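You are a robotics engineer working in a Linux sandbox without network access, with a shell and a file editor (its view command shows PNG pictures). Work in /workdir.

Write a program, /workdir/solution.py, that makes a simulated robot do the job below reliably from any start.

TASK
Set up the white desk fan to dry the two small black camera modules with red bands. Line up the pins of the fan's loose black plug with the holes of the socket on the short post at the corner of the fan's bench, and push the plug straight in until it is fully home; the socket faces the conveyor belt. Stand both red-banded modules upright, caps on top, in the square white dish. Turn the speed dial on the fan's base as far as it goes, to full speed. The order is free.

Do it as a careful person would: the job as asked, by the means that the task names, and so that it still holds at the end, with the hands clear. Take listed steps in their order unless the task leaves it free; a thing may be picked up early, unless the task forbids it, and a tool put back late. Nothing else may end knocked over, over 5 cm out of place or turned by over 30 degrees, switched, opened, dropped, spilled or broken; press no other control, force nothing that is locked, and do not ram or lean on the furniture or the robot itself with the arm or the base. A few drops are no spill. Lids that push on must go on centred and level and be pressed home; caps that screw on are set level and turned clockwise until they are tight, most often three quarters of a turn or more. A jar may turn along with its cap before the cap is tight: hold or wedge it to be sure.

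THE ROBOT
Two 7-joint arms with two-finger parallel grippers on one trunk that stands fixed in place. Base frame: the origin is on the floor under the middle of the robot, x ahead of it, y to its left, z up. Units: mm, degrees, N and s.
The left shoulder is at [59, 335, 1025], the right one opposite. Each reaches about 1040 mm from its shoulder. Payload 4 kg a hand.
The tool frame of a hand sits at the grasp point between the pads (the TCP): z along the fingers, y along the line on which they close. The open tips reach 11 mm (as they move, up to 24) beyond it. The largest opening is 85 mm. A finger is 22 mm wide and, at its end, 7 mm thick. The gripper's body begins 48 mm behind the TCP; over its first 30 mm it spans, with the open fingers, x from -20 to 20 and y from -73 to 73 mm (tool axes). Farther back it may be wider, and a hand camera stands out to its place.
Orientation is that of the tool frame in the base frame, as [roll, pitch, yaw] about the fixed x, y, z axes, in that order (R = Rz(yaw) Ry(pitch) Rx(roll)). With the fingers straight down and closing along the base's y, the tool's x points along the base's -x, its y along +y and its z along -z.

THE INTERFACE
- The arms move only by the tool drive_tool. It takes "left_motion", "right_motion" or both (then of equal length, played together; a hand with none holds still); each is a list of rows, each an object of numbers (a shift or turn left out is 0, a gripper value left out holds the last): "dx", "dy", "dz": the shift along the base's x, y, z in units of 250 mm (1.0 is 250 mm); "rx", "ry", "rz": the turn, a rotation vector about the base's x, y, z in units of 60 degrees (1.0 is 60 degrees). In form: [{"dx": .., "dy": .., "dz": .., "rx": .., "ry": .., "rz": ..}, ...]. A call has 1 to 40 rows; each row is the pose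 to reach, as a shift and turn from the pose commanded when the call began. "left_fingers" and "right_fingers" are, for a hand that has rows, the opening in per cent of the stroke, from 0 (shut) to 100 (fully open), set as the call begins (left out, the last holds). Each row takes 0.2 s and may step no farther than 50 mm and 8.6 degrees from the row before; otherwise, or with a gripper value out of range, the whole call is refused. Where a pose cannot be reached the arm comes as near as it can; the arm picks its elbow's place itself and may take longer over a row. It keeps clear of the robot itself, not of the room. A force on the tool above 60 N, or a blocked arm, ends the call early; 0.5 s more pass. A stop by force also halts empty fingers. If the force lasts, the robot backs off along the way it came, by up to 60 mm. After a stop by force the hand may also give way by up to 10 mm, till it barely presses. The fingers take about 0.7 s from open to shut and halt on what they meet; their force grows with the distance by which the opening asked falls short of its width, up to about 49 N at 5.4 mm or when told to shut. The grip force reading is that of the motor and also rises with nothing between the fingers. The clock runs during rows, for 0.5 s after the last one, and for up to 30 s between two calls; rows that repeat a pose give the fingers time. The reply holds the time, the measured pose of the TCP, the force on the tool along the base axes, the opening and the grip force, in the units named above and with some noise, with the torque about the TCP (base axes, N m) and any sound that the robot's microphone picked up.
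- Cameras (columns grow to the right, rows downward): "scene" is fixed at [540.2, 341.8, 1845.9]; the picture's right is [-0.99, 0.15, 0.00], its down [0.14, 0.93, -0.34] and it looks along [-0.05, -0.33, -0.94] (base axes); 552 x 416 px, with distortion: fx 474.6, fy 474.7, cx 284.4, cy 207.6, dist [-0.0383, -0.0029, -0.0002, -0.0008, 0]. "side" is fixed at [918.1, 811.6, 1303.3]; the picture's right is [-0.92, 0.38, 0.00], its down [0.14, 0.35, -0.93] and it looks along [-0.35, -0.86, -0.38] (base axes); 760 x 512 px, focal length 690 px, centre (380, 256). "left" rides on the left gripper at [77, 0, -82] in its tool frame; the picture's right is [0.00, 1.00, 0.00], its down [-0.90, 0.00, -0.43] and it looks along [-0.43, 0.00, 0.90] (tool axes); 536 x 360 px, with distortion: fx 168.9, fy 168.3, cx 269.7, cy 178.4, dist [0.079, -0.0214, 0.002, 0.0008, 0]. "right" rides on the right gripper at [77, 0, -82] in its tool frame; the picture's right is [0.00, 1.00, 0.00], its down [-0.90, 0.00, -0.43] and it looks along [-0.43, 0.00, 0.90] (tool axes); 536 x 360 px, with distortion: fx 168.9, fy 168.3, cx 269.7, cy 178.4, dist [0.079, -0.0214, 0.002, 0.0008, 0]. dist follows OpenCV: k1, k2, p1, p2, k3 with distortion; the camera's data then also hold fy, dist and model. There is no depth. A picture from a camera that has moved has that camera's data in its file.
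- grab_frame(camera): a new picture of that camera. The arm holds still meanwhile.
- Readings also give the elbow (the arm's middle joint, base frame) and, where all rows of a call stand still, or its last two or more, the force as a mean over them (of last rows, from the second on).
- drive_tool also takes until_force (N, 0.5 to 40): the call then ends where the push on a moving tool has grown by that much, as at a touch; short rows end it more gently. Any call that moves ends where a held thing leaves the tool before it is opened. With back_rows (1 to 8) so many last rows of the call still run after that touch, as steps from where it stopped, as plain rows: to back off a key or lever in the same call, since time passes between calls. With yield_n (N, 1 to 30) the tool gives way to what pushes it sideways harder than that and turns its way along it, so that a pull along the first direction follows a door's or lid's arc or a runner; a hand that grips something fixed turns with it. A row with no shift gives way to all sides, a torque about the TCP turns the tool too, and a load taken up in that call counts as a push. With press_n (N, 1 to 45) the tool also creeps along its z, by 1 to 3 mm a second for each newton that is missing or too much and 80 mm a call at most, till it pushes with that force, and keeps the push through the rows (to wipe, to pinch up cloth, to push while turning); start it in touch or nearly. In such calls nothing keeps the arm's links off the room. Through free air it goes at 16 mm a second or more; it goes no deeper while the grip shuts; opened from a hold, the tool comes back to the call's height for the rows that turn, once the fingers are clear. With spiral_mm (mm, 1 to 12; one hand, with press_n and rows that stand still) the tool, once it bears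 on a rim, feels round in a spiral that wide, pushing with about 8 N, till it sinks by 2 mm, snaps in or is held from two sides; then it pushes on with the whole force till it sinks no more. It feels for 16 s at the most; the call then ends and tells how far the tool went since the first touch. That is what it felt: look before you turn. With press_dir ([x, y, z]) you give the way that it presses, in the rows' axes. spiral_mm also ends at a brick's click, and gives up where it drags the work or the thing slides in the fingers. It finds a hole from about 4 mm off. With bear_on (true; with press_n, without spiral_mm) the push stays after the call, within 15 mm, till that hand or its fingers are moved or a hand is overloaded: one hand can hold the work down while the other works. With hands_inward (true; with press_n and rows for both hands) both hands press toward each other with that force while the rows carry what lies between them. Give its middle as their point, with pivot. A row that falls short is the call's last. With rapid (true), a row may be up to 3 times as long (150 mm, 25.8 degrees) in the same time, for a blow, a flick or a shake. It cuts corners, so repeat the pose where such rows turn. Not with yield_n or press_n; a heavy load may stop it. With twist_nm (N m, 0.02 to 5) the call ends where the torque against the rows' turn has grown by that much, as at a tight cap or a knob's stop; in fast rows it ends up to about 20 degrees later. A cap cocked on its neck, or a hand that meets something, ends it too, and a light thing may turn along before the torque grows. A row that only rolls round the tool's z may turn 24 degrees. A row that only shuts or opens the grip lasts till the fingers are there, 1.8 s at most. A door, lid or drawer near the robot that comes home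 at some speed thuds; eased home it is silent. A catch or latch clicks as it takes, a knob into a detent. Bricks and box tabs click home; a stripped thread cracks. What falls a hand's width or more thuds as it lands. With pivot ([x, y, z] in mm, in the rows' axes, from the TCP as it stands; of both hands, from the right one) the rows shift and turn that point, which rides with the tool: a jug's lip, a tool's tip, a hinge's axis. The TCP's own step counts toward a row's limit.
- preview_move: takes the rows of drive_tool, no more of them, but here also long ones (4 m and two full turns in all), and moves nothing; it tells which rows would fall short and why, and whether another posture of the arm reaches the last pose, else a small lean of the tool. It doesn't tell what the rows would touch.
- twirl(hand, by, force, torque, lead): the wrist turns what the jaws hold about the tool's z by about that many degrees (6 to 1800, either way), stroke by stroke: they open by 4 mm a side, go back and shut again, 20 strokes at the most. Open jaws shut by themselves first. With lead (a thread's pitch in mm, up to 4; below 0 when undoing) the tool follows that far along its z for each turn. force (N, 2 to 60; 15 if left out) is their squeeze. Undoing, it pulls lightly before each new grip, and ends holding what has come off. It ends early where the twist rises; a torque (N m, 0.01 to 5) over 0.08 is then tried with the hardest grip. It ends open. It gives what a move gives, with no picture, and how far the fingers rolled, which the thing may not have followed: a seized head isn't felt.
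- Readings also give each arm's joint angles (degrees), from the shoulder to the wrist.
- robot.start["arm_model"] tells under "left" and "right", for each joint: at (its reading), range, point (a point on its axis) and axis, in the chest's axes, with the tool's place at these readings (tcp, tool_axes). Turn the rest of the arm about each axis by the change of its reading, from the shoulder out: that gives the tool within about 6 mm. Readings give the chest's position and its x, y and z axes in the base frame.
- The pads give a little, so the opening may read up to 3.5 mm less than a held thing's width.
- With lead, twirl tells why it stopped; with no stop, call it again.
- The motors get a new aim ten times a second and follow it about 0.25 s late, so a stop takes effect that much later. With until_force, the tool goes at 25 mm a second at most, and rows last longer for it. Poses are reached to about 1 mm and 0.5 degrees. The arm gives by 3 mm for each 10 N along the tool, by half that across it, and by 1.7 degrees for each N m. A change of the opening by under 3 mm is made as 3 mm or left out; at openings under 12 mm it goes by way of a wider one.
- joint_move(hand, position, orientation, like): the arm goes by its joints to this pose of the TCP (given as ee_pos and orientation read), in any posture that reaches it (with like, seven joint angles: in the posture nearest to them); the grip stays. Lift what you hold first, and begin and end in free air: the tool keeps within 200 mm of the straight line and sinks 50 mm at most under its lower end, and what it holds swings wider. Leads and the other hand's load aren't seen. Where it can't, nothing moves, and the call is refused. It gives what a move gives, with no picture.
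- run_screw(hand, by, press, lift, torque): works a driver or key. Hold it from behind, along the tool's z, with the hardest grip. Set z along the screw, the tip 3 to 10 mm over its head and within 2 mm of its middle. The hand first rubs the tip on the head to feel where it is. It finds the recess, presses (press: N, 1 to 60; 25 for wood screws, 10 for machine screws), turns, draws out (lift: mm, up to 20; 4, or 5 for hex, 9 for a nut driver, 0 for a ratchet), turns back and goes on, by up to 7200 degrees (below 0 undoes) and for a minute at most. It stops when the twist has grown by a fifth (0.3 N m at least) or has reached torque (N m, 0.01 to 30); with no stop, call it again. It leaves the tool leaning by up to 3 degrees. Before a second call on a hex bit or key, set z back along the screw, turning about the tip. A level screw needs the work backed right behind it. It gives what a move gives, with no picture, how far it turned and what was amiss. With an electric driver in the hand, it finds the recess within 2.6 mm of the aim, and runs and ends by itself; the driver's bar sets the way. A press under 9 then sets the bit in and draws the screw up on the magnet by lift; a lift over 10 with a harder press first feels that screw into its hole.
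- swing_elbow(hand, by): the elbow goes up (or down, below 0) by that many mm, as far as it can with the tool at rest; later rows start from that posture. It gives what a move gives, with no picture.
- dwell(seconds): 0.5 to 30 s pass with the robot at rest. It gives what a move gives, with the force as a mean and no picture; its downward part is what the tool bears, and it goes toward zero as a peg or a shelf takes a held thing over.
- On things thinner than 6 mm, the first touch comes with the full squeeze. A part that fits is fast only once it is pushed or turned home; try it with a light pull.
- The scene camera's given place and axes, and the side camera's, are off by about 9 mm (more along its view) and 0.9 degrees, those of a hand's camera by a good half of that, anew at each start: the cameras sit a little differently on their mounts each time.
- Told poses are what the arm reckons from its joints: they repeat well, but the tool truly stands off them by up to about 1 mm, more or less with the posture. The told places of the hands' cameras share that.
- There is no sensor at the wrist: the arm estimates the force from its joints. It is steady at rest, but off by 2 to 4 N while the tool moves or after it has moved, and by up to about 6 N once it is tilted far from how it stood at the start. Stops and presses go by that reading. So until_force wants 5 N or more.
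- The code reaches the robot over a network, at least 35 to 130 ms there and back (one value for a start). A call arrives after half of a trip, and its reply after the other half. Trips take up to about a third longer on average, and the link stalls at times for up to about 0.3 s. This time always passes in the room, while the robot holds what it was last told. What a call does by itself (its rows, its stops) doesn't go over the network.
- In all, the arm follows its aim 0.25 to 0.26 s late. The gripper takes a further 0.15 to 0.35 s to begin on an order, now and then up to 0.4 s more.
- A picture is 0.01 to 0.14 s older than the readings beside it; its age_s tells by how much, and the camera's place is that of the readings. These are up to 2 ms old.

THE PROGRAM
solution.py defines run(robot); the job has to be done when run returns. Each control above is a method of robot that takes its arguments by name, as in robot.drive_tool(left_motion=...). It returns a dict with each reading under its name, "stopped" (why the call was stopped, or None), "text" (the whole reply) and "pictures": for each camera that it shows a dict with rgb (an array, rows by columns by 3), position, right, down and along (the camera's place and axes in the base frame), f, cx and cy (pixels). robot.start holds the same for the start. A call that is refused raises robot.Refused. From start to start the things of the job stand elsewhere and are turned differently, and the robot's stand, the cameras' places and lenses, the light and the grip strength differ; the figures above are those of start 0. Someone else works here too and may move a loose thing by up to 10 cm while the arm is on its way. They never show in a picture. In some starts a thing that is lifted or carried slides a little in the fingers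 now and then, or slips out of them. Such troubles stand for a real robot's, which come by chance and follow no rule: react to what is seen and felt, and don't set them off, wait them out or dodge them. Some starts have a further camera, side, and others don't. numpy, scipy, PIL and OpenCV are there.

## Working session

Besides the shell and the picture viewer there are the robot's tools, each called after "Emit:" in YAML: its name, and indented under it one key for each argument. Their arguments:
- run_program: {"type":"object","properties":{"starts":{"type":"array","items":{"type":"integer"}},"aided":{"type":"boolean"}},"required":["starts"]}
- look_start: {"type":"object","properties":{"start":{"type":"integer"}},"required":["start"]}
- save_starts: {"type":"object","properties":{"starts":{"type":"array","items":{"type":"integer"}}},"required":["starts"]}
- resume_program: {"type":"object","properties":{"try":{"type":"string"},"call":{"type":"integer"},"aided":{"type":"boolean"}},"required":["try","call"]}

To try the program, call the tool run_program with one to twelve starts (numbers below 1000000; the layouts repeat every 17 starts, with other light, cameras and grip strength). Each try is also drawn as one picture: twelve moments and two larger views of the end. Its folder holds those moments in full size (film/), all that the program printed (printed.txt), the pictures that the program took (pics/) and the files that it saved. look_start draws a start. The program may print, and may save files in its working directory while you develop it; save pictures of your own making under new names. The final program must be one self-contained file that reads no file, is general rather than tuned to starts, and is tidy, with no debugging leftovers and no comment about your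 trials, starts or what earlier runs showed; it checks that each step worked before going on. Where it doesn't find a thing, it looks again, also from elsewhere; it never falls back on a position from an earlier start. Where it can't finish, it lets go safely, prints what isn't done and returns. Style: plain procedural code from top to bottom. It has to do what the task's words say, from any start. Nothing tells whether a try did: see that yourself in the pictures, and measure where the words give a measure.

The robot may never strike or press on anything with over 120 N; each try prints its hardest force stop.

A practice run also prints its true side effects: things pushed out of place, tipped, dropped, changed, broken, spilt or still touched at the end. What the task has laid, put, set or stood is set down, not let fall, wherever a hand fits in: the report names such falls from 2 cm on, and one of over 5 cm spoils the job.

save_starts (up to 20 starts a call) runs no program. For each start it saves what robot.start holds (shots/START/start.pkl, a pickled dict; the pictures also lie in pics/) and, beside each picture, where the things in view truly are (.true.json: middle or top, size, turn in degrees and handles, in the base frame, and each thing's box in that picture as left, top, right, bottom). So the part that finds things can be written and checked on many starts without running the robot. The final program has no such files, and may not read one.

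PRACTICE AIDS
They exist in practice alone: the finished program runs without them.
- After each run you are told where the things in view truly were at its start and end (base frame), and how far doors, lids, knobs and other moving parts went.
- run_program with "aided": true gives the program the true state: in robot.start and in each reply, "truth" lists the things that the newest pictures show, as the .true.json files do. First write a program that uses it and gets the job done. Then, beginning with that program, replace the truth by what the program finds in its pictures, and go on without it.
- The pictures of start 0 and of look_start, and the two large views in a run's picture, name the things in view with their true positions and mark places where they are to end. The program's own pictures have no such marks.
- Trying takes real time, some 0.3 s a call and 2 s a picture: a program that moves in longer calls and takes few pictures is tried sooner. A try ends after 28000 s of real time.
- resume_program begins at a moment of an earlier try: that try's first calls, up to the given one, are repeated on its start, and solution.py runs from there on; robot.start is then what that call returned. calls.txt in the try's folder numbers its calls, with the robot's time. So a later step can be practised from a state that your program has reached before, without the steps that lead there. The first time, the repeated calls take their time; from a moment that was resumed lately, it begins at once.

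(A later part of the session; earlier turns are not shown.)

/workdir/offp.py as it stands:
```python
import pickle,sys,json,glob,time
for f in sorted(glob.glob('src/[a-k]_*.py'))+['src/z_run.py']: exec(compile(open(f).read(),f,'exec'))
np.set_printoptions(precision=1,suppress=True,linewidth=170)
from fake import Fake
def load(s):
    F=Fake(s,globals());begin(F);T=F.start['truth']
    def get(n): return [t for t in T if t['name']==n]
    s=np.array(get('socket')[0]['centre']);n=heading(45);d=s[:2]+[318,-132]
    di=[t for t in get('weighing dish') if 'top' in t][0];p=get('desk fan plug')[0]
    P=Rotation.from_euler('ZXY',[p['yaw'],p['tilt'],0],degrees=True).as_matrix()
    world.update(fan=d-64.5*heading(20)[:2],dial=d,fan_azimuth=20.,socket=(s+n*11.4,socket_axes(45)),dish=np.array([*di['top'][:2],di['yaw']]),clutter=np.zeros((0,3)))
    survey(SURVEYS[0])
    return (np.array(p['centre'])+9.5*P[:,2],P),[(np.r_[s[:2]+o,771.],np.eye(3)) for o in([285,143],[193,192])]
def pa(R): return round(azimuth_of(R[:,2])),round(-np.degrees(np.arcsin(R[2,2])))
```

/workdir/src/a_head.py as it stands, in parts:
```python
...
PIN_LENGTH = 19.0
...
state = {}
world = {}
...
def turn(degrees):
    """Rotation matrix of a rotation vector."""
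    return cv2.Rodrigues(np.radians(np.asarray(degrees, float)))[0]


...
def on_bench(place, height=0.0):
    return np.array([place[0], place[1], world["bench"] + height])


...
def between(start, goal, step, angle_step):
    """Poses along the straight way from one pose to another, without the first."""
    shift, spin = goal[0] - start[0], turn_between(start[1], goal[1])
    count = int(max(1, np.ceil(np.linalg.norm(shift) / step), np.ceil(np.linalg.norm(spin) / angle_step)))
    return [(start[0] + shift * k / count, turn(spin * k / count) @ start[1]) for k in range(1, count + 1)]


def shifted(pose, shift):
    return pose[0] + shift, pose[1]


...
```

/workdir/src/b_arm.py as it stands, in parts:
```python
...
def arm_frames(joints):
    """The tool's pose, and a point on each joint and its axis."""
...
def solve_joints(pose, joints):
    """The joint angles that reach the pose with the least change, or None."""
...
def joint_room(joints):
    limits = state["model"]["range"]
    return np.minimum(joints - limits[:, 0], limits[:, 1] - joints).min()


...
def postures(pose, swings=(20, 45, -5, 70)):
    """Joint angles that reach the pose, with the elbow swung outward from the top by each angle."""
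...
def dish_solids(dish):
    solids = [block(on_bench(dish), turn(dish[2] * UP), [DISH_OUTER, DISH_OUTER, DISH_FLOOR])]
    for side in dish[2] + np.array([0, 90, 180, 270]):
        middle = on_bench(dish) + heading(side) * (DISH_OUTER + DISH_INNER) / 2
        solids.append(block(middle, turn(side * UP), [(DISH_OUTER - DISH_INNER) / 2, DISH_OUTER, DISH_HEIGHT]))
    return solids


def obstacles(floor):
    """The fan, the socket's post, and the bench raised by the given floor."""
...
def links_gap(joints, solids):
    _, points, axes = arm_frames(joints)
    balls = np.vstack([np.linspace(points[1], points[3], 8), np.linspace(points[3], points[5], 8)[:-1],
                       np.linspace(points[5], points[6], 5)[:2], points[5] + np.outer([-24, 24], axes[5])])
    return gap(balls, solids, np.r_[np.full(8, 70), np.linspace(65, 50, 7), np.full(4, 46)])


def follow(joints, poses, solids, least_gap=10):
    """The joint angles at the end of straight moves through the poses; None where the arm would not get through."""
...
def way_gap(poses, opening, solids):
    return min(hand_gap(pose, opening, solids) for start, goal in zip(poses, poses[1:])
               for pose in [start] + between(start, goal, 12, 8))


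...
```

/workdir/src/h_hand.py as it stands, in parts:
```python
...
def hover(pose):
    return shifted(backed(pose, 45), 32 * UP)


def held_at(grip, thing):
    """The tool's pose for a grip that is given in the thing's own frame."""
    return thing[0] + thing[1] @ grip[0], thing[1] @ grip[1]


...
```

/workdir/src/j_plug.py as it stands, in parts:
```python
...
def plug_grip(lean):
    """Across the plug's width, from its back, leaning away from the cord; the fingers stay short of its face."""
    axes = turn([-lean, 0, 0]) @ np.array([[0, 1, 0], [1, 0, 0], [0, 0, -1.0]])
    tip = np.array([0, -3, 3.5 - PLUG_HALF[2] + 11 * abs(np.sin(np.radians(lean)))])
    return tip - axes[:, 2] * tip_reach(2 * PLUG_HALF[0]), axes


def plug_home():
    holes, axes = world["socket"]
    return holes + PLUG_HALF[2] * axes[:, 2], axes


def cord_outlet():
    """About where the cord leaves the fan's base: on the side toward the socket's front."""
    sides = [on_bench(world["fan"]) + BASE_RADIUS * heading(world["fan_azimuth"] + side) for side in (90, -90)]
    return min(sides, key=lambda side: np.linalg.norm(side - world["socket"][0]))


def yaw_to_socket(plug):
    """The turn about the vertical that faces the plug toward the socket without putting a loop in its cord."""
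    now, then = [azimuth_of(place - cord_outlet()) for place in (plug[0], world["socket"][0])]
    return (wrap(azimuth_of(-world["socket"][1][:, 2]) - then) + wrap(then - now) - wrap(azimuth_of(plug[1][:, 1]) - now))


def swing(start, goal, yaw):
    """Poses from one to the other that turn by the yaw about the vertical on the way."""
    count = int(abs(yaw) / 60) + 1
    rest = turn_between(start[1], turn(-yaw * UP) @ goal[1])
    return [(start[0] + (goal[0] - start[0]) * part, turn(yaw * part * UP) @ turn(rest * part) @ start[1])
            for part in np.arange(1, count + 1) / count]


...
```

```bash
cd /workdir && cat > p2.py <<'E'
exec(open('offp.py').read())
def why(joints,poses,solids):
    start = arm_frames(joints)[0]
    for k,goal in enumerate(poses):
        for pose in between(start, goal, 30, 10):
            j = solve_joints(pose, joints)
            if j is None: return f'{k}:ik'
            joints=j
            if joint_room(joints)<3:
                L=state['model']['range'];return f'{k}:j{np.minimum(joints-L[:,0],L[:,1]-joints).argmin()+1}'
            if links_gap(joints, solids) < 10:return f'{k}:link'
        start = goal
    return 'ok'
for s in (1,2,4,7,9,12,15,16):
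    plug,M=load(s);home = plug_home();outward, yaw = home[1][:, 2], yaw_to_socket(plug);solids = obstacles(0) + dish_solids(world["dish"]);print(s,round(yaw))
    for lean in (10,22,35,48):
        side=0;grip = plug_grip(lean)
        staging = (home[0] + (75 + 20 * side) * outward - 25 * side * home[1][:, 0], home[1] @ turn([-90, 0, 0]))
        lifted = (on_bench(plug[0], 62), plug[1])
        slack = (staging[0] + 0.3 * (cord_outlet() - staging[0]) * [1, 1, 0], plug[1])
        poses = [plug, lifted] + [slack] * int(abs(yaw) > 100)
        poses += swing(poses[-1], staging, yaw) + [shifted(home, (PIN_LENGTH + 25) * outward), shifted(home, (PIN_LENGTH + 6) * outward)]
        way = [held_at(grip, pose) for pose in poses];way=[hover(way[0])]+way
        print('  ',lean,pa(way[1][1]),[round(way_gap([a,b],40,solids)) for a,b in zip(way,way[1:])],[why(j,way[1:]+[held_at(grip,home)],solids) for j in postures(way[0])])
E
python p2.py
```

```text
1 35
   10 (-170, 89) [24, 24, 23, 23, 29] ['ok', '3:j5', 'ok', 'ok', 'ok', 'ok', 'ok']
   22 (10, 79) [24, 24, 1, 2, 29] ['ok', '3:j5', 'ok', 'ok', 'ok', 'ok', 'ok']
   35 (10, 66) [24, 24, -14, -6, 29] ['ok', 'ok', 'ok', 'ok', 'ok', '3:j5', 'ok', 'ok']
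   48 (10, 53) [19, 20, -14, -9, 29] ['ok', 'ok', 'ok', 'ok', 'ok', '3:j5', '2:j6', '2:j6']
2 182
   10 (43, 89) [24, 24, 55, 46, 37, 34, 23, 23, 29] ['5:j7', '4:j5', '4:j7', '7:j5', '5:j7', '4:j7', '7:j5']
   22 (-137, 79) [24, 24, 55, 54, 37, 15, 2, 2, 29] ['5:j7', '3:j5', '4:j7', '7:j5', '5:j7', '7:j6', '4:j7', '7:j5']
   35 (-137, 66) [24, 24, 55, 60, 35, 14, -11, -6, 29] ['6:j7', '5:j7', '4:j5', '6:j7', 'ok', '4:j7', '6:j5']
   48 (-137, 53) [23, 23, 55, 60, 31, 3, -11, -9, 29] ['ok', 'ok', 'ok', '3:j5', '5:j5', 'ok', '7:j5', '5:j5']
4 294
   10 (-69, 67) [15, 15, 36, 30, 32, 35, 34, 23, 23, 29] ['7:j7', '6:j7', '3:j7', '7:j7', '3:j7', '6:j7', '2:j7']
   22 (-69, 79) [19, 19, 11, 38, 44, 41, 29, 2, 2, 29] ['7:j7', '3:j7', '6:j7', '2:j7', '7:j7', '3:j7', '6:j7', '2:j7']
   35 (111, 88) [23, 23, -10, 24, 24, 47, 21, -11, -6, 29] []
   48 (111, 75) [22, 22, -14, 1, 1, 52, 9, -11, -9, 29] []
7 67
   10 (158, 81) [21, 21, 32, 23, 23, 29] []
   22 (-22, 87) [24, 24, 38, 2, 2, 29] ['4:j5', 'ok', '4:j5', 'ok', 'ok']
   35 (-22, 74) [23, 23, 48, -14, -6, 29] ['ok', '4:j5', 'ok', '5:j5', 'ok', 'ok']
   48 (-22, 61) [23, 23, 29, -14, -9, 29] ['ok', '4:j5', 'ok', 'ok', '2:j7', 'ok', 'ok', 'ok']
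9 242
   10 (-17, 75) [19, 19, 36, 36, 44, 35, 35, 23, 23, 29] ['6:j7', '5:j5', '5:j7', '8:j5', '7:j7', '5:j7', '8:j5']
   22 (-17, 87) [23, 23, 41, 41, 55, 39, 24, 2, 2, 29] ['6:j7', '4:j5', '6:j7', '8:j5', '7:j7', '5:j7', '8:j5']
   35 (163, 80) [24, 24, 6, 9, 60, 40, 19, -11, -6, 29] ['8:j5', '3:j5', '6:j7', '5:j5', '8:j5', '5:j7', '7:j5']
   48 (163, 67) [23, 23, -12, -7, 60, 38, 5, -10, -9, 29] ['2:link', '2:link', '2:link', '2:link', '2:link', '2:link', '2:link']
12 -31
   10 (-104, 87) [-6, -6, -3, 23, 29] ['ok', '3:j5', 'ok', 'ok', 'ok', '2:j5', 'ok', 'ok']
   22 (76, 81) [-14, -14, -8, 2, 29] ['ok', '3:j5', 'ok', 'ok', 'ok', 'ok', 'ok']
   35 (76, 68) [-14, -13, -13, -6, 29] ['ok', '3:j5', 'ok', 'ok', 'ok', '3:j5', 'ok', 'ok']
   48 (76, 55) [-14, -14, -14, -9, 29] ['ok', 'ok', 'ok', 'ok', 'ok', '3:j5']
15 211
   10 (-166, 81) [23, 23, 33, 33, 39, 33, 23, 23, 29] ['5:j7', '3:j5', '4:j7', '6:j5', '5:j7', '7:j6', '4:j7', '7:j5']
   22 (-166, 69) [23, 23, 33, 33, 42, 26, 2, 2, 29] ['5:j7', '5:j7', '5:j5', '5:j7', '7:j6', '4:j7', '7:j5']
   35 (-166, 56) [22, 22, 36, 36, 45, 15, -11, -6, 29] ['2:ik', '2:ik', '2:ik', '2:ik', '2:ik', '2:ik', '2:ik']
   48 (-166, 43) [22, 22, 41, 41, 48, 0, -10, -9, 29] []
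16 128
   10 (97, 88) [23, 23, 10, 38, 36, 23, 23, 29] []
   22 (-83, 80) [24, 24, 35, 36, 12, 2, 2, 29] ['3:j7', '3:j5', '3:j7', '6:j5', '4:j7', 'ok', '2:j7', 'ok']
   35 (-83, 67) [24, 24, 55, 33, 5, -12, -6, 29] ['4:j7', '3:j7', '4:j5', '4:j7', 'ok', '3:j7', '6:j5']
   48 (-83, 54) [23, 23, 55, 28, 4, -12, -9, 29] ['ok', 'ok', '6:j5', '3:j5', '4:j5', '4:j7', '3:j7', '4:j5']
```

```bash
cd /workdir && cat > p3.py <<'E'
exec(open('offp.py').read())
load(0)
Q=np.array([[8,41,-27,89,20,56,-48],[3,43,-39,91,30,58,-11],[-3,45,-51,94,40,61,26],[-7,48,-62,98,49,65,64],[-25,89,-78,76,20,81,98]],float)
j=Q[0]
for q in Q[1:]:
    j=follow(j,[arm_frames(q)[0]],[]);print(j,q)
Q=np.array([[0, 25, -25, 86, 11, 72, 108],[-7, 57, -30, 70, -1, 74, 121],[-29, 53, -37, 102, -27, 38, 116],[-35, 67, -70, 138, -37, -48, 87],[4, 70, -72, 130, -66, -99, 38],[-12, 75, -89, 89, -105, -89, 96],[-5, 82, -89, 55, -119, -107, 119],[-28, 65, -101, 101, -100, -84, 124],[-8, 78, -87, 69, -76, -68, 129]],float)
for a,q in zip(Q,Q[1:]):
    print(follow(a,[arm_frames(q)[0]],[]),q)
for lean in(10,22,35):
    for j in postures(held_at(plug_grip(lean),plug_home()),(-5,20,45,70,90)):print(lean,j.round(),links_gap(j,obstacles(0)))
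E
python p3.py
```

```text
[  3.   43.  -39.1  91.   30.1  58.  -11. ] [  3.  43. -39.  91.  30.  58. -11.]
[ -2.8  44.8 -50.6  94.   39.7  60.8  26.2] [ -3.  45. -51.  94.  40.  61.  26.]
[ -7.   47.9 -61.9  98.   48.9  64.9  64.1] [ -7.  48. -62.  98.  49.  65.  64.]
[-24.9  88.5 -77.2  76.   19.3  80.8  98.6] [-25.  89. -78.  76.  20.  81.  98.]
[ -6.7  56.8 -29.2  70.   -1.6  74.  121.5] [ -7.  57. -30.  70.  -1.  74. 121.]
[-29.2  53.1 -37.4 102.  -26.5  37.9 115.5] [-29.  53. -37. 102. -27.  38. 116.]
[-36.6  72.8 -75.9 138.  -41.9 -53.4  94.8] [-35.  67. -70. 138. -37. -48.  87.]
[   3.7   71.   -73.   130.   -65.7 -100.2   38.5] [  4.  70. -72. 130. -66. -99.  38.]
[ -12.    74.   -87.6   89.  -106.   -87.7   96.4] [ -12.   75.  -89.   89. -105.  -89.   96.]
[  -5.   82.  -89.   55. -119. -107.  119.] [  -5.   82.  -89.   55. -119. -107.  119.]
[ -27.7   66.2 -102.3  101.   -99.1  -85.6  123.7] [ -28.   65. -101.  101. -100.  -84.  124.]
[ -8.   78.  -86.9  69.  -76.1 -67.9 129. ] [ -8.  78. -87.  69. -76. -68. 129.]
10 [  8.  71.   5.  75. -54. 105. 156.] 60.0
10 [   8.   71.    5.   75.  126. -105.  -24.] 60.0
10 [ -5.  73. -20.  75. -37.  92. 144.] 60.0
10 [ -5.  73. -20.  75. 143. -92. -36.] 60.0
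10 [-16.  81. -44.  74. -19.  84. 129.] 60.0
10 [-16.  81. -44.  74. 161. -84. -51.] 60.0
10 [-23.  92. -66.  74.   2.  81. 112.] 60.0
10 [-25. 102. -83.  74.  18.  83.  99.] 60.0
10 [ -25.  102.  -83.   74. -162.  -83.  -81.] 60.0
22 [ 10.  63.   6.  81. -50.  95. 155.] 60.0
22 [ 10.  63.   6.  81. 130. -95. -26.] 60.0
22 [ -5.  65. -22.  80. -33.  83. 141.] 60.0
22 [ -5.  65. -22.  80. 147. -83. -39.] 60.0
22 [-17.  74. -47.  79. -12.  76. 124.] 60.0
22 [-17.  74. -47.  79. 168. -76. -56.] 60.0
22 [-24.  85. -69.  79.  10.  76. 105.] 60.0
22 [ -23.   85.  -69.   79. -170.  -76.  -75.] 60.0
22 [-25.  96. -86.  79.  27.  80.  91.] 60.0
22 [ -25.   96.  -86.   79. -153.  -80.  -89.] 60.0
35 [ 13.  54.   6.  86. -46.  85. 151.] 60.0
35 [ 13.  54.   6.  86. 134. -85. -29.] 60.0
35 [ -4.  57. -24.  86. -27.  74. 135.] 60.0
35 [ -4.  57. -24.  86. 153. -74. -45.] 60.0
35 [-17.  66. -51.  85.  -4.  68. 116.] 60.0
35 [-23.  79. -73.  85.  19.  71.  96.] 60.0
35 [ -23.   79.  -73.   85. -161.  -71.  -84.] 60.0
35 [-24.  90. -90.  85.  36.  77.  81.] 60.0
35 [ -24.   90.  -90.   85. -144.  -77.  -99.] 60.0
```

```bash
cd /workdir && ls && wc -l src/* && cat src/a_head.py src/b_arm.py
```

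```text
build.sh
crops.py
e_cap.py
e_data.py
e_dial1.py
e_dish.py
e_slip.py
exp.py
fake.py
geo0.py
lib0.py
m1.py
m10.py
m11.py
m12.py
m13.py
m14.py
m15.py
m16.py
m2.py
m3.py
m4.py
m5.py
m6.py
m7.py
m8.py
m9.py
mont.py
off.py
offp.py
offv.py
p1.py
p2.py
p3.py
pics
runs
shots
solution.py
src
start0
summ.py
t1.py
t10.py
t11.py
t12.py
t2.py
t3.py
t4.py
t5.py
t6.py
t7.py
t8.py
t9.py
v
vis0.py
vis1.py
vlog.py
zoom.py
  120 src/a_head.py
  300 src/b_arm.py
  179 src/c_vision.py
   39 src/d_views.py
  120 src/e_find.py
  115 src/f_small.py
  124 src/g_look.py
   94 src/h_hand.py
  113 src/i_modules.py
   72 src/j_plug.py
   50 src/k_dial.py
   31 src/x_exp.py
   40 src/z_run.py
 1397 total
"""Stand two red-banded modules in the dish, plug the desk fan in, and turn it to full speed.

The left arm does the work and its hand camera does the looking. Lengths are in mm, angles in degrees.
"""
import itertools

import cv2
import numpy as np
from scipy.ndimage import map_coordinates
from scipy.optimize import least_squares
from scipy.spatial import cKDTree
from scipy.spatial.transform import Rotation

UP = np.array([0.0, 0.0, 1.0])
STROKE = 85.0
UPPER_ARM, FOREARM, WRIST_TO_TCP = 420.8, 314.4, 309.5
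WRIST_REACH = 730.0
CAMERA_TILT = 25.5

BENCH_HEIGHT = 760.0
HOLE_HEIGHT = 85.0
PIN_SPACING = 19.0
PIN_LENGTH = 19.0
PLUG_HALF = np.array([18.0, 20.0, 12.0])
MODULE_RADIUS = 12.5
MODULE_HEIGHT = 22.0
DISH_OUTER, DISH_INNER, DISH_HEIGHT, DISH_FLOOR = 64.5, 58.5, 40.0, 3.0
BASE_RADIUS = 104.0
DIAL_OFFSET = 64.5
KNOB_RADIUS, KNOB_FOOT, KNOB_TOP, BLADE_TOP = 15.5, 36.0, 52.5, 62.0
DIAL_TRAVEL = 120.0
LOOSE_HEIGHT, POST_HEIGHT = 48.0, 145.0

CELL = 3.0
PLAN = np.meshgrid(np.arange(200, 1200, CELL), np.arange(-450, 500, CELL))

# Sets of views over the bench: the spot looked at, then the view's azimuth, elevation and distance.
SIDE_VIEWS = [((620, 200), -95, 58, 360), ((520, 260), -70, 52, 380), ((740, 260), -110, 55, 380)]
SURVEYS = [[((500, 180), -35, 76, 340), ((620, 260), -55, 68, 340), ((620, 200), -95, 58, 360)],
           [((540, 170), -120, 62, 330), ((440, 330), -45, 75, 330), ((740, 100), -35, 62, 300)],
           [((680, 120), -80, 55, 320), ((580, 330), -10, 78, 330), ((420, 200), -85, 78, 330)]]

# Ways to stand a module in the dish, the best first: the height of the fingers over the module's foot,
# the height from which it is let go where the hand does not fit in, and the clearance wanted.
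PLACINGS = [(6, 0, 13), (8, 0, 9), (14, 0, 7), (15, 0, 4.5), (15, 6, 5), (15, 12, 5), (16, 16, 4)]

state = {}
world = {}


class Trouble(Exception):
    """A step did not work out."""


# ---------------------------------------------------------------- geometry

def unit(vector):
    return np.asarray(vector, float) / np.linalg.norm(vector)


def turn(degrees):
    """Rotation matrix of a rotation vector."""
    return cv2.Rodrigues(np.radians(np.asarray(degrees, float)))[0]


def turn_between(before, after):
    return Rotation.from_matrix(after @ before.T).as_rotvec(degrees=True)


def heading(azimuth):
    return np.array([np.cos(np.radians(azimuth)), np.sin(np.radians(azimuth)), 0.0])


def azimuth_of(vector):
    return np.degrees(np.arctan2(vector[1], vector[0]))


def wrap(angle, period=360.0):
    return (angle + period / 2) % period - period / 2


def on_bench(place, height=0.0):
    return np.array([place[0], place[1], world["bench"] + height])


def tool_axes(azimuth, pitch, roll=0.0):
    """The fingers point along the azimuth, down by the pitch; without roll the camera is on top."""
    ahead = heading(azimuth)
    cos, sin = np.cos(np.radians(pitch)), np.sin(np.radians(pitch))
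    x, z = ahead * sin + UP * cos, ahead * cos - UP * sin
    return np.column_stack([x, np.cross(z, x), z]) @ turn([0, 0, roll])


def circle(radius, height, count=20):
    angles = np.arange(count) * 2 * np.pi / count
    return np.column_stack([radius * np.cos(angles), radius * np.sin(angles), np.full(count, float(height))])


def box_skin(x, y, z, spacing):
    """Points on the faces of a box given by its three ranges."""
    ticks = [np.linspace(a, b, int(np.ceil(abs(b - a) / spacing)) + 1) for a, b in (x, y, z)]
    points = np.stack(np.meshgrid(*ticks), -1).reshape(-1, 3)
    return points[np.any([np.isin(points[:, i], ticks[i][[0, -1]]) for i in range(3)], axis=0)]


def between(start, goal, step, angle_step):
    """Poses along the straight way from one pose to another, without the first."""
    shift, spin = goal[0] - start[0], turn_between(start[1], goal[1])
    count = int(max(1, np.ceil(np.linalg.norm(shift) / step), np.ceil(np.linalg.norm(spin) / angle_step)))
    return [(start[0] + shift * k / count, turn(spin * k / count) @ start[1]) for k in range(1, count + 1)]


def shifted(pose, shift):
    return pose[0] + shift, pose[1]


def backed(pose, distance):
    return pose[0] - distance * pose[1][:, 2], pose[1]


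# ---------------------------------------------------------------- the arm's joints

def arm_frames(joints):
    """The tool's pose, and a point on each joint and its axis."""
    model = state["model"]
    rotation, shift = state["chest_axes"], state["chest"]
    points, axes = np.zeros((7, 3)), np.zeros((7, 3))
    for i in range(7):
        points[i], axes[i] = rotation @ model["point"][i] + shift, rotation @ model["axis"][i]
        rotation = rotation @ turn(model["axis"][i] * (joints[i] - model["at"][i]))
        shift = points[i] - rotation @ model["point"][i]
    return (rotation @ model["tcp"] + shift, rotation @ model["tool_axes"].T), points, axes


def solve_joints(pose, joints):
    """The joint angles that reach the pose with the least change, or None."""
    for _ in range(40):
        (position, axes), points, joint_axes = arm_frames(joints)
        error = np.r_[pose[0] - position, 5 * turn_between(axes, pose[1])]
        if np.linalg.norm(error) < 0.4:
            return joints
        jacobian = np.vstack([np.radians(np.cross(joint_axes, position - points).T), 5 * joint_axes.T])
        change = jacobian.T @ np.linalg.solve(jacobian @ jacobian.T + 0.005 * np.eye(6), error)
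        joints = joints + change * min(1.0, 25 / np.abs(change).max())
    return None


def joint_room(joints):
    limits = state["model"]["range"]
    return np.minimum(joints - limits[:, 0], limits[:, 1] - joints).min()


def within_reach(pose):
    return 290 < np.linalg.norm(backed(pose, WRIST_TO_TCP)[0] - state["shoulder"]) < WRIST_REACH


def postures(pose, swings=(20, 45, -5, 70)):
    """Joint angles that reach the pose, with the elbow swung outward from the top by each angle."""
    if not within_reach(pose):
        return
    line = backed(pose, WRIST_TO_TCP)[0] - state["shoulder"]
    span, along = np.linalg.norm(line), unit(line)
    rise = np.arccos((UPPER_ARM ** 2 + span ** 2 - FOREARM ** 2) / (2 * UPPER_ARM * span))
    for swing in swings:
        upper = np.cos(rise) * along + np.sin(rise) * turn(-swing * along) @ unit(UP - along[2] * along)
        fore = unit(line - UPPER_ARM * upper)
        bend, inward = np.degrees(np.arccos(upper @ fore)), unit(fore - upper @ fore * upper)
        arm = np.column_stack([inward, np.cross(upper, inward), upper])
        shoulder = Rotation.from_matrix(arm).as_euler("ZYZ", degrees=True) * [-1, 1, 1]
        wrist = Rotation.from_matrix((arm @ turn([0, bend, 0])).T @ pose[1] * [-1, -1, 1]).as_euler("ZYZ", degrees=True)
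        for flip in (wrist, wrap(wrist * [1, -1, 1] + [180, 0, 180])):
            joints = solve_joints(pose, np.r_[shoulder, bend, flip])
            if joints is not None and joint_room(joints) > 4:
                yield joints


# ---------------------------------------------------------------- clearance

def finger_angle(opening):
    return np.arcsin((opening / 2 - 5.7) / 57.5)


def tip_reach(opening):
    """How far the fingertips stand out beyond the TCP."""
    return 57.5 * np.cos(finger_angle(opening)) - 33


def link_points(start, end):
    """Points on a link of a finger between two joints, each given as half width, y and z."""
    count = int(np.linalg.norm(np.subtract(start, end)) / 7) + 2
    return np.array([[side * half, y + dy, z + dz] for half, y, z in np.linspace(start, end, count)
                     for side in (-1, 0, 1) for dy, dz in ((5, 0), (-5, 0), (0, 5), (0, -5))])


def hand_points(opening):
    """Points on the gripper, its camera and the wrist, in the tool frame."""
    if opening not in state["hands"]:
        tip, pad, crank = tip_reach(opening), opening / 2, 0.58 - finger_angle(opening)
        inner, outer = np.array([13.5, pad + 7.5, tip - 44.5]), np.array([13.5, pad + 25.5, tip - 51])
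        root, knee = np.array([19.5, 13.2, -77.5]), [13.5, 30.6 + 31.7 * np.cos(crank), -83.5 + 31.7 * np.sin(crank)]
        widening = np.r_[19.5, (0.75 * inner + 0.25 * root)[1:]]
        links = [([7, pad + 8.5, tip - 23], outer), (inner, outer), (inner, widening), (widening, root), (outer, knee),
                 (knee, [13.5, 30.6, -83.5])]
        finger = np.vstack([box_skin((-11, 11), (pad, pad + 7.5), (tip - 37.5, tip), 5.5)]
                           + [link_points(*link) for link in links])
        camera = box_skin((-13, 13), (-13, 13), (-26, 0), 9) @ turn([0, -25.5, 0]).T + [77, 0, -84]
        mounts = [box_skin((38, 70), (-8, 8), (-122, -105), 17), box_skin((38, 77), (-45, 45), (-168, -130), 20),
                  box_skin((-53, -30), (-17, 17), (-118, -83), 12), box_skin((-24, 24), (-30, 30), (-80, -66), 12)]
        wrist = [circle(39, depth, 16) for depth in range(-90, -240, -24)]
        state["hands"][opening] = np.vstack([finger, finger * [1, -1, 1], camera] + mounts + wrist)
    return state["hands"][opening]


def block(centre, axes, half):
    return np.asarray(centre, float), axes, np.asarray(half, float)


def drum(centre, axes, radius, half_length):
    return np.asarray(centre, float), axes, np.array([radius, half_length])


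def distance_to(solid, points):
    centre, axes, half = solid
    local = np.abs((points - centre) @ axes)
    if len(half) == 2:
        local = np.stack([np.hypot(local[..., 0], local[..., 1]), local[..., 2]], -1)
    excess = local - half
    return np.linalg.norm(np.maximum(excess, 0), axis=-1) + np.minimum(excess.max(-1), 0)


def fan_solids():
    foot = on_bench(world["fan"])
    if "dial" not in world:
        return [drum(foot + 200 * UP, np.eye(3), 160, 200)]
    ahead = heading(world["fan_azimuth"])
    axis = np.column_stack([np.cross(UP, ahead), UP, ahead])
    hub = on_bench(world["dial"], 265)
    rings = [(-180, -70, 60), (-70, -55, 112), (-55, -40, 128), (-40, -10, 135), (-10, 0, 129), (0, 8, 122),
             (8, 16, 110), (16, 27, 90)]
    steps = [(BASE_RADIUS + 2, 13), (100, 17), (80, 22), (60, 27), (24, 200)]
    return ([drum(hub + ahead * (back + front) / 2, axis, radius, (front - back) / 2) for back, front, radius in rings]
            + [drum(foot, np.eye(3), radius, height) for radius, height in steps]
            + [drum(on_bench(world["dial"]), np.eye(3), 35, KNOB_FOOT)])


def dish_solids(dish):
    solids = [block(on_bench(dish), turn(dish[2] * UP), [DISH_OUTER, DISH_OUTER, DISH_FLOOR])]
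    for side in dish[2] + np.array([0, 90, 180, 270]):
        middle = on_bench(dish) + heading(side) * (DISH_OUTER + DISH_INNER) / 2
        solids.append(block(middle, turn(side * UP), [(DISH_OUTER - DISH_INNER) / 2, DISH_OUTER, DISH_HEIGHT]))
    return solids


def obstacles(floor):
    """The fan, the socket's post, and the bench raised by the given floor."""
    solids = [block(on_bench([0, 0], floor - 500), np.eye(3), [3000, 3000, 500])]
    if "fan" in world:
        solids += fan_solids()
    if "socket" in world:
        holes, axes = world["socket"]
        solids += [block(holes + axes @ [0, -15, -24], axes, [48, 70, 14]), block(holes - 6 * axes[:, 2], axes, [42, 42, 6])]
    return solids


def travel_obstacles():
    """Travel and views stay above all that is loose, since that may have been moved."""
    return obstacles(LOOSE_HEIGHT if "socket" in world else POST_HEIGHT)


def module_solids(modules):
    return [drum(middle, axes, MODULE_RADIUS + 0.5, MODULE_HEIGHT / 2) for middle, axes in modules]


def gap(points, solids, radii=0.0):
    """The least distance between the points and the solids, counted up to 60."""
    least = 60.0
    middle = points.mean(0)
    extent = np.linalg.norm(points - middle, axis=1).max() + np.max(radii)
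    for solid in solids:
        if distance_to(solid, middle) < extent + least:
            least = min(least, (distance_to(solid, points) - radii).min())
    return least


def hand_gap(pose, opening, solids):
    return gap(hand_points(opening) @ pose[1].T + pose[0], solids)


def links_gap(joints, solids):
    _, points, axes = arm_frames(joints)
    balls = np.vstack([np.linspace(points[1], points[3], 8), np.linspace(points[3], points[5], 8)[:-1],
                       np.linspace(points[5], points[6], 5)[:2], points[5] + np.outer([-24, 24], axes[5])])
    return gap(balls, solids, np.r_[np.full(8, 70), np.linspace(65, 50, 7), np.full(4, 46)])


def follow(joints, poses, solids, least_gap=10):
    """The joint angles at the end of straight moves through the poses; None where the arm would not get through."""
    start = arm_frames(joints)[0]
    for goal in poses:
        for pose in between(start, goal, 30, 10):
            joints = solve_joints(pose, joints)
            if joints is None or joint_room(joints) < 3 or links_gap(joints, solids) < least_gap:
                return None
        start = goal
    return joints


def way_gap(poses, opening, solids):
    return min(hand_gap(pose, opening, solids) for start, goal in zip(poses, poses[1:])
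               for pose in [start] + between(start, goal, 12, 8))


def posture_for(poses, solids, least_gap=10):
    """A posture at the first pose from which the arm gets through the others, near the present one."""
    now = joint_angles()
    choices = sorted(postures(poses[0]), key=lambda joints: np.abs(joints - now).max() + 2 * abs(joints[2] + 25)
                     - 3 * min(joint_room(joints), 25))
    for joints in choices:
        if links_gap(joints, solids) >= least_gap and follow(joints, poses[1:], solids, least_gap) is not None:
            return joints
    return None


# ---------------------------------------------------------------- moving

def tool_pose(hand="left"):
    reading = state["reading"]
    return (np.array(reading[hand + "_ee_pos"], float),
            Rotation.from_euler("xyz", reading[hand + "_orientation"], degrees=True).as_matrix())


def joint_angles():
    return np.array(state["reading"]["left_joint angles"], float)


def opening_now():
    return state["reading"]["left_width"]


def force_now():
    return np.array(state["reading"]["left_wrist_force"], float)


def command(control, **arguments):
    state["reading"] = getattr(state["robot"], control)(**arguments)
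    return state["reading"]


def drive(poses, opening=None, step=25.0, rest=0, hand="left", loaded=False, **options):
    """Go straight through the poses and rest for some rows. Gives the reason of a stop, or None.

    Rows count from the last aim. The measured pose stands for it, except while the hand is loaded.
    """
    aim = state["aim"] if loaded else tool_pose(hand)
    way = [pose for start, goal in zip([aim] + poses, poses) for pose in between(start, goal, step, 6.0)]
    way += [([aim] + poses)[-1]] * rest
    if opening is not None:
        options[hand + "_fingers"] = float(np.clip(100 * opening / STROKE, 0, 100))
    for first in range(0, len(way), 40):
        rows = [dict(zip(("dx", "dy", "dz", "rx", "ry", "rz"),
                         np.r_[(pose[0] - aim[0]) / 250, turn_between(aim[1], pose[1]) / 60].tolist()))
                for pose in way[first:first + 40]]
        stop = command("drive_tool", **{hand + "_motion": rows}, **options)["stopped"]
        aim = state["aim"] = tool_pose(hand) if stop else way[first:first + 40][-1]
        if stop:
            return stop
    return None


def set_fingers(opening):
    row = dict.fromkeys(("dx", "dy", "dz", "rx", "ry", "rz"), 0.0)
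    command("drive_tool", left_motion=[row] * 5, left_fingers=float(np.clip(100 * opening / STROKE, 0, 100)))


def heard(sound):
    return any(line.startswith("heard") and sound in line for line in state["reading"]["text"].splitlines())


def sweep_gap(start, goal, solids):
    """The clearance of hand and links while the joints go evenly from one posture to another."""
    count = int(np.abs(goal - start).max() / 4) + 2
    return min(min(hand_gap(arm_frames(joints)[0], STROKE, solids), links_gap(joints, solids))
               for joints in np.linspace(start, goal, count))


def route_to(goal):
    """Postures that take the empty hand to the goal, directly or farther from the work; None if all are blocked."""
    solids, start = travel_obstacles(), joint_angles()
    needed = min(25, sweep_gap(start, start, solids) - 2, sweep_gap(goal, goal, solids) - 2)
    shifts = [(-20, 25, 60), (-50, 70, 120), (-60, 170, 80), (-100, 160, 220), (-120, 280, 160), (-150, 200, 330)]
    for parts, shift in itertools.product(([], [0.5], [0, 1], [0, 0.5, 1]), shifts):
        stations = [start + part * (goal - start) for part in parts]
        route = [solve_joints(shifted(arm_frames(joints)[0], shift), joints) for joints in stations] + [goal]
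        if all(joints is not None and joint_room(joints) > 1 for joints in route) and all(
                sweep_gap(a, b, solids) >= needed for a, b in zip([start] + route, route)):
            return route
    return None


def route_for(way, opening, solids, margin):
    """A route to a posture from which the hand gets through the poses with the margin all round, or None."""
    if not all(map(within_reach, way)) or way_gap(way, opening, solids) < margin:
        return None
    joints = posture_for(way, solids)
    return None if joints is None else route_to(joints)


def go(route):
    """Go evenly by the joints, in pieces short enough to keep the tool near a straight line."""
    for goal in route:
        start = joint_angles()
        pieces = int(np.abs((goal - start) * [1.5, 1.5, 1.2, 1.2, 1, 1, 0.4]).max() / 70) + 1
        for joints in np.linspace(start, goal, pieces + 1)[1:]:
            position, axes = arm_frames(joints)[0]
            angles = Rotation.from_matrix(axes).as_euler("xyz", degrees=True)
            if command("joint_move", hand="left", position=position.tolist(), orientation=angles.tolist(),
                       like=joints.tolist())["stopped"]:
                raise Trouble("the arm was stopped on its way")
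```

```bash
cd /workdir && cat src/c_vision.py src/d_views.py
```

```text
# ---------------------------------------------------------------- pictures

def camera_pose(view):
    """The camera's told pose, corrected by what is known of how it sits on its mount."""
    return view["position"] + view["axes"] @ state["mount"][:3], view["axes"] @ turn(state["mount"][3:])


def project(view, points):
    position, axes = camera_pose(view)
    local = (points - position) @ axes
    depth = np.maximum(local[..., 2], 1.0)
    x, y = local[..., 0] / depth, local[..., 1] / depth
    k1, k2, p1, p2, k3 = view["dist"]
    square = np.minimum(x * x + y * y, 4.0)
    gain = 1 + square * (k1 + square * (k2 + square * k3))
    bent = np.stack([x * gain + 2 * p1 * x * y + p2 * (square + 2 * x * x),
                     y * gain + 2 * p2 * x * y + p1 * (square + 2 * y * y)], -1)
    return bent * view["focal"] + view["centre"]


def points_at_height(view, pixels, height):
    position, axes = camera_pose(view)
    flat = cv2.undistortPoints(((pixels - view["centre"]) / view["focal"]).reshape(-1, 1, 2), np.eye(3), view["dist"])
    rays = np.column_stack([flat[:, 0], np.ones(len(pixels))]) @ axes.T
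    return position + rays * (world["bench"] + height - position[2]) / np.minimum(rays[:, 2:], -1e-3)


def sample(view, layer, points):
    pixels = project(view, points)
    return map_coordinates(view[layer], [pixels[..., 1], pixels[..., 0]], order=1)


def blur(image, sigma):
    return cv2.GaussianBlur(image, (0, 0), sigma)


def ramp(values, low, high):
    return np.clip((values - low) / (high - low), 0, 1)


def balanced(rgb):
    """The picture without its colour cast, scaled so that white things read about 1."""
    pixels = rgb.reshape(-1, 3).astype(np.float32)
    grey = pixels[(pixels.max(1) < 245) & (pixels.min(1) > 0.75 * pixels.max(1)) & (pixels[:, 0] > 0.88 * pixels[:, 1])]
    grey = grey[grey[:, 1] >= np.percentile(grey[:, 1], 85)]
    white = np.median(grey / grey[:, 1:2], axis=0) * max(np.percentile(pixels[:, 1], 99.5), 215)
    return (rgb / white).astype(np.float32)


def free_of_fingers(view, pose, opening):
    mask = np.ones(view["grey"].shape, np.float32)
    points = hand_points(round(opening))
    points = points[(points[:, 0] < 25) & (points[:, 2] > -85)] @ pose[1].T + pose[0]
    ranges = np.linalg.norm(points - camera_pose(view)[0], axis=1)
    for pixel, radius in zip(project(view, points), 4.5 * view["focal"][0] / ranges):
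        cv2.circle(mask, pixel.astype(int).tolist(), int(radius), 0, -1)
    mask[int(0.8 * len(mask)):] = 0
    return cv2.morphologyEx(mask, cv2.MORPH_OPEN, np.ones((15, 15)))


def make_view(picture):
    """A hand camera picture as layers of values from 0 to 1, with the camera's data."""
    left, _, right = np.linalg.svd(np.column_stack([picture["right"], picture["down"], picture["along"]]))
    red, green, blue = cv2.split(balanced(picture["rgb"]))
    view = {"position": np.array(picture["position"], float), "axes": left @ right, "grey": (red + green + blue) / 3,
            "focal": np.array([picture["f"], picture.get("fy", picture["f"])]),
            "centre": np.array([picture["cx"], picture["cy"]]), "dist": np.array(picture.get("dist", [0.0] * 5), float)}
    greenness = blur((green - red) * (picture["rgb"][..., 0] < 250), 0.5)
    bench_greenness = np.maximum(cv2.dilate(blur(greenness, 1), np.ones((7, 7))), 0.05 + 0.07 * view["grey"])
    view["thing"] = 1 - ramp(greenness / bench_greenness, 0.25, 0.75)
    view["white"] = view["thing"] * ramp(np.minimum(np.minimum(red, green), blue), 0.42, 0.58)
    view["dark"] = view["thing"] - cv2.morphologyEx(view["white"], cv2.MORPH_OPEN, np.ones((5, 5)))
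    view["red"] = ramp(blur(red - np.maximum(green, blue), 0.6), 0.015, 0.09)
    view["shade"] = view["thing"] * ramp(view["grey"] / cv2.dilate(blur(view["grey"], 1), np.ones((25, 25))), 0.9, 0.65)
    view["seen"] = free_of_fingers(view, tool_pose(), opening_now())
    view["seen_dark"] = view["seen"] * (1 - view["thing"] + view["dark"])
    view["seen_edge"] = view["seen"] * ramp(cv2.dilate(blur(greenness, 0.8), np.ones((5, 5))), 0.03, 0.09)
    view["seen_light"] = view["seen"] * (1 - view["thing"] + view["white"])
    return view


# ---------------------------------------------------------------- matching shapes with pictures

def cutouts(views, middle, half, layers, weight="seen"):
    """For each view that shows a box on the bench: the view, the box's first pixel, the layers and their weight there."""
    corners = middle + half * np.array(list(itertools.product((-1, 1), repeat=3)))
    found = []
    for view in views:
        pixels = np.clip(project(view, corners), 0, view["grey"].shape[::-1]).astype(int)
        low, high = pixels.min(0), pixels.max(0)
        area = np.s_[low[1]:high[1], low[0]:high[0]]
        if min(high - low) > 5 and view["seen"][area].mean() > 0.3:
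            found.append((view, low, np.dstack([view[layer][area] for layer in layers]), view[weight][area][..., None]))
    return found


def draw(parts, cutout):
    """Convex parts, each given as points and a value for every layer, as the camera would see them."""
    view, low, layers, _ = cutout
    rows, columns, depth = layers.shape
    fine = 4 if rows * columns < 10000 else 2
    canvas = np.zeros((fine * rows, fine * columns, depth), np.uint8)
    camera = camera_pose(view)[0]
    for points, values in sorted(parts, key=lambda part: -np.linalg.norm(part[0].mean(0) - camera)):
        corners = (np.clip(project(view, points) - low, -900, 900) + 0.5) * fine - 0.5
        cv2.fillConvexPoly(canvas, cv2.convexHull(np.round(16 * corners).astype(np.int32)), [255 * v for v in values], shift=4)
    return cv2.resize(canvas, (columns, rows), interpolation=cv2.INTER_AREA).reshape(layers.shape) / np.float32(255)


def mismatch(parts, cuts, sigma):
    return np.concatenate([blur((draw(parts, cut) - cut[2]) * cut[3], sigma).ravel() for cut in cuts])


def misfit(parts, cuts):
    """The mismatch on and just round the shape in each layer, as a share of what the shape covers."""
    wrong, covered = 0.0, 1.0
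    for cut in cuts:
        drawn = draw(parts, cut)
        near = cv2.dilate(drawn[..., 0], np.ones((7, 7)))[..., None] * cut[3]
        wrong, covered = wrong + ((drawn - cut[2]) ** 2 * near).sum((0, 1)), covered + (drawn * near).sum((0, 1))
    return wrong / covered


def fit(shape, values, cuts, steps, sigmas=(3, 0.8), prior=lambda values: []):
    """The values for which the shape matches the cutouts best, and the mismatch that is left."""
    def errors(trial):
        return np.r_[mismatch(shape(trial), cuts, sigma), prior(trial)]

    values = np.array(values, float)
    for sigma in sigmas:
        left, nudges = errors(values), np.diag(steps) * sigma
        for _ in range(12):
            slopes = np.column_stack([errors(values + nudge) - errors(values - nudge) for nudge in nudges]) / 2
            change = -nudges @ np.linalg.solve(slopes.T @ slopes + 0.01 * np.eye(len(values)), slopes.T @ left)
            trials = [(errors(values + share * change), values + share * change) for share in (0.4, 1, 2.5)]
            best, moved = min(trials, key=lambda trial: trial[0] @ trial[0])
            if best @ best > 0.9995 * (left @ left):
                break
            left, values = best, moved
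    return values, left @ left


def best_fit(shape, guesses, cuts, steps, count, **options):
    """Fit from the most promising guesses and keep the best result."""
    ranked = sorted(guesses, key=lambda guess: np.sum(mismatch(shape(guess), cuts, 2) ** 2))
    return min((fit(shape, guess, cuts, steps, **options) for guess in ranked[:count]), key=lambda result: result[1])[0]


# ---------------------------------------------------------------- plan views of the bench

def hull(views, layer, points, least=2):
    """How far each point belongs to the layer in all the views that show it."""
    seen = np.array([sample(view, "seen", points) > 0.9 for view in views])
    values = np.array([sample(view, layer, points) for view in views])
    return np.where(seen, values, 1).min(0) * (seen.sum(0) >= min(least, len(views)))


def plan_points(height):
    return np.dstack([*PLAN, np.full(PLAN[0].shape, world["bench"] + height)])


def ring_mean(plan, inner, outer):
    ticks = CELL * np.arange(-int(outer / CELL), int(outer / CELL) + 1)
    radii = np.hypot(ticks, ticks[:, None])
    kernel = ((radii >= inner) & (radii <= outer)).astype(np.float32)
    return cv2.filter2D(plan.astype(np.float32), -1, kernel / kernel.sum())


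def plan_distance(place):
    return np.hypot(PLAN[0] - place[0], PLAN[1] - place[1])


def peaks(scores, least, apart):
    """The places in the plan that score best, the best one first."""
    places = []
    while scores.max() > least and len(places) < 5:
        places.append(np.array([PLAN[0].flat[scores.argmax()], PLAN[1].flat[scores.argmax()]]))
        scores = np.where(plan_distance(places[-1]) > apart, scores, 0)
    return places
# ---------------------------------------------------------------- taking views

def take_view():
    return make_view(state["robot"].grab_frame(camera="left")["pictures"]["left"])


def bearing(place):
    """The azimuth in which the arm points to reach a place."""
    return azimuth_of(place[:2] - state["shoulder"][:2])


def view_pose(target, azimuth, elevation, distance, roll):
    """The tool pose that has the target in the middle of the hand camera's picture."""
    offset, along = state["camera"]
    axes = tool_axes(azimuth, elevation - CAMERA_TILT, roll)
    return target - axes @ (offset + distance * along), axes


def look_at(target, azimuth, elevation, distance, roll=0.0):
    """A view of the target from as near the wanted direction as the arm can get, or None."""
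    solids = travel_obstacles()
    changes = itertools.product((0, -15, 15, -30, 30, -50, 50), (0, 12, -12, 24), (0, 20, 45, 80))
    for swing, lift, back in sorted(changes, key=lambda change: np.abs(change) @ [1, 1.3, 0.5]):
        pose = view_pose(target, azimuth + swing, elevation + lift, distance + back, roll)
        if within_reach(pose) and hand_gap(pose, STROKE, solids) > 6:
            joints = posture_for([pose], solids, 20)
            route = None if joints is None else route_to(joints)
            if route is not None:
                go(route)
                return take_view()
    return None


def look_round(target, wishes):
    return [view for view in (look_at(target, *wish) for wish in wishes) if view is not None]


def survey(wishes):
    return [view for spot, *wish in wishes for view in look_round(on_bench(spot), [wish])]
```

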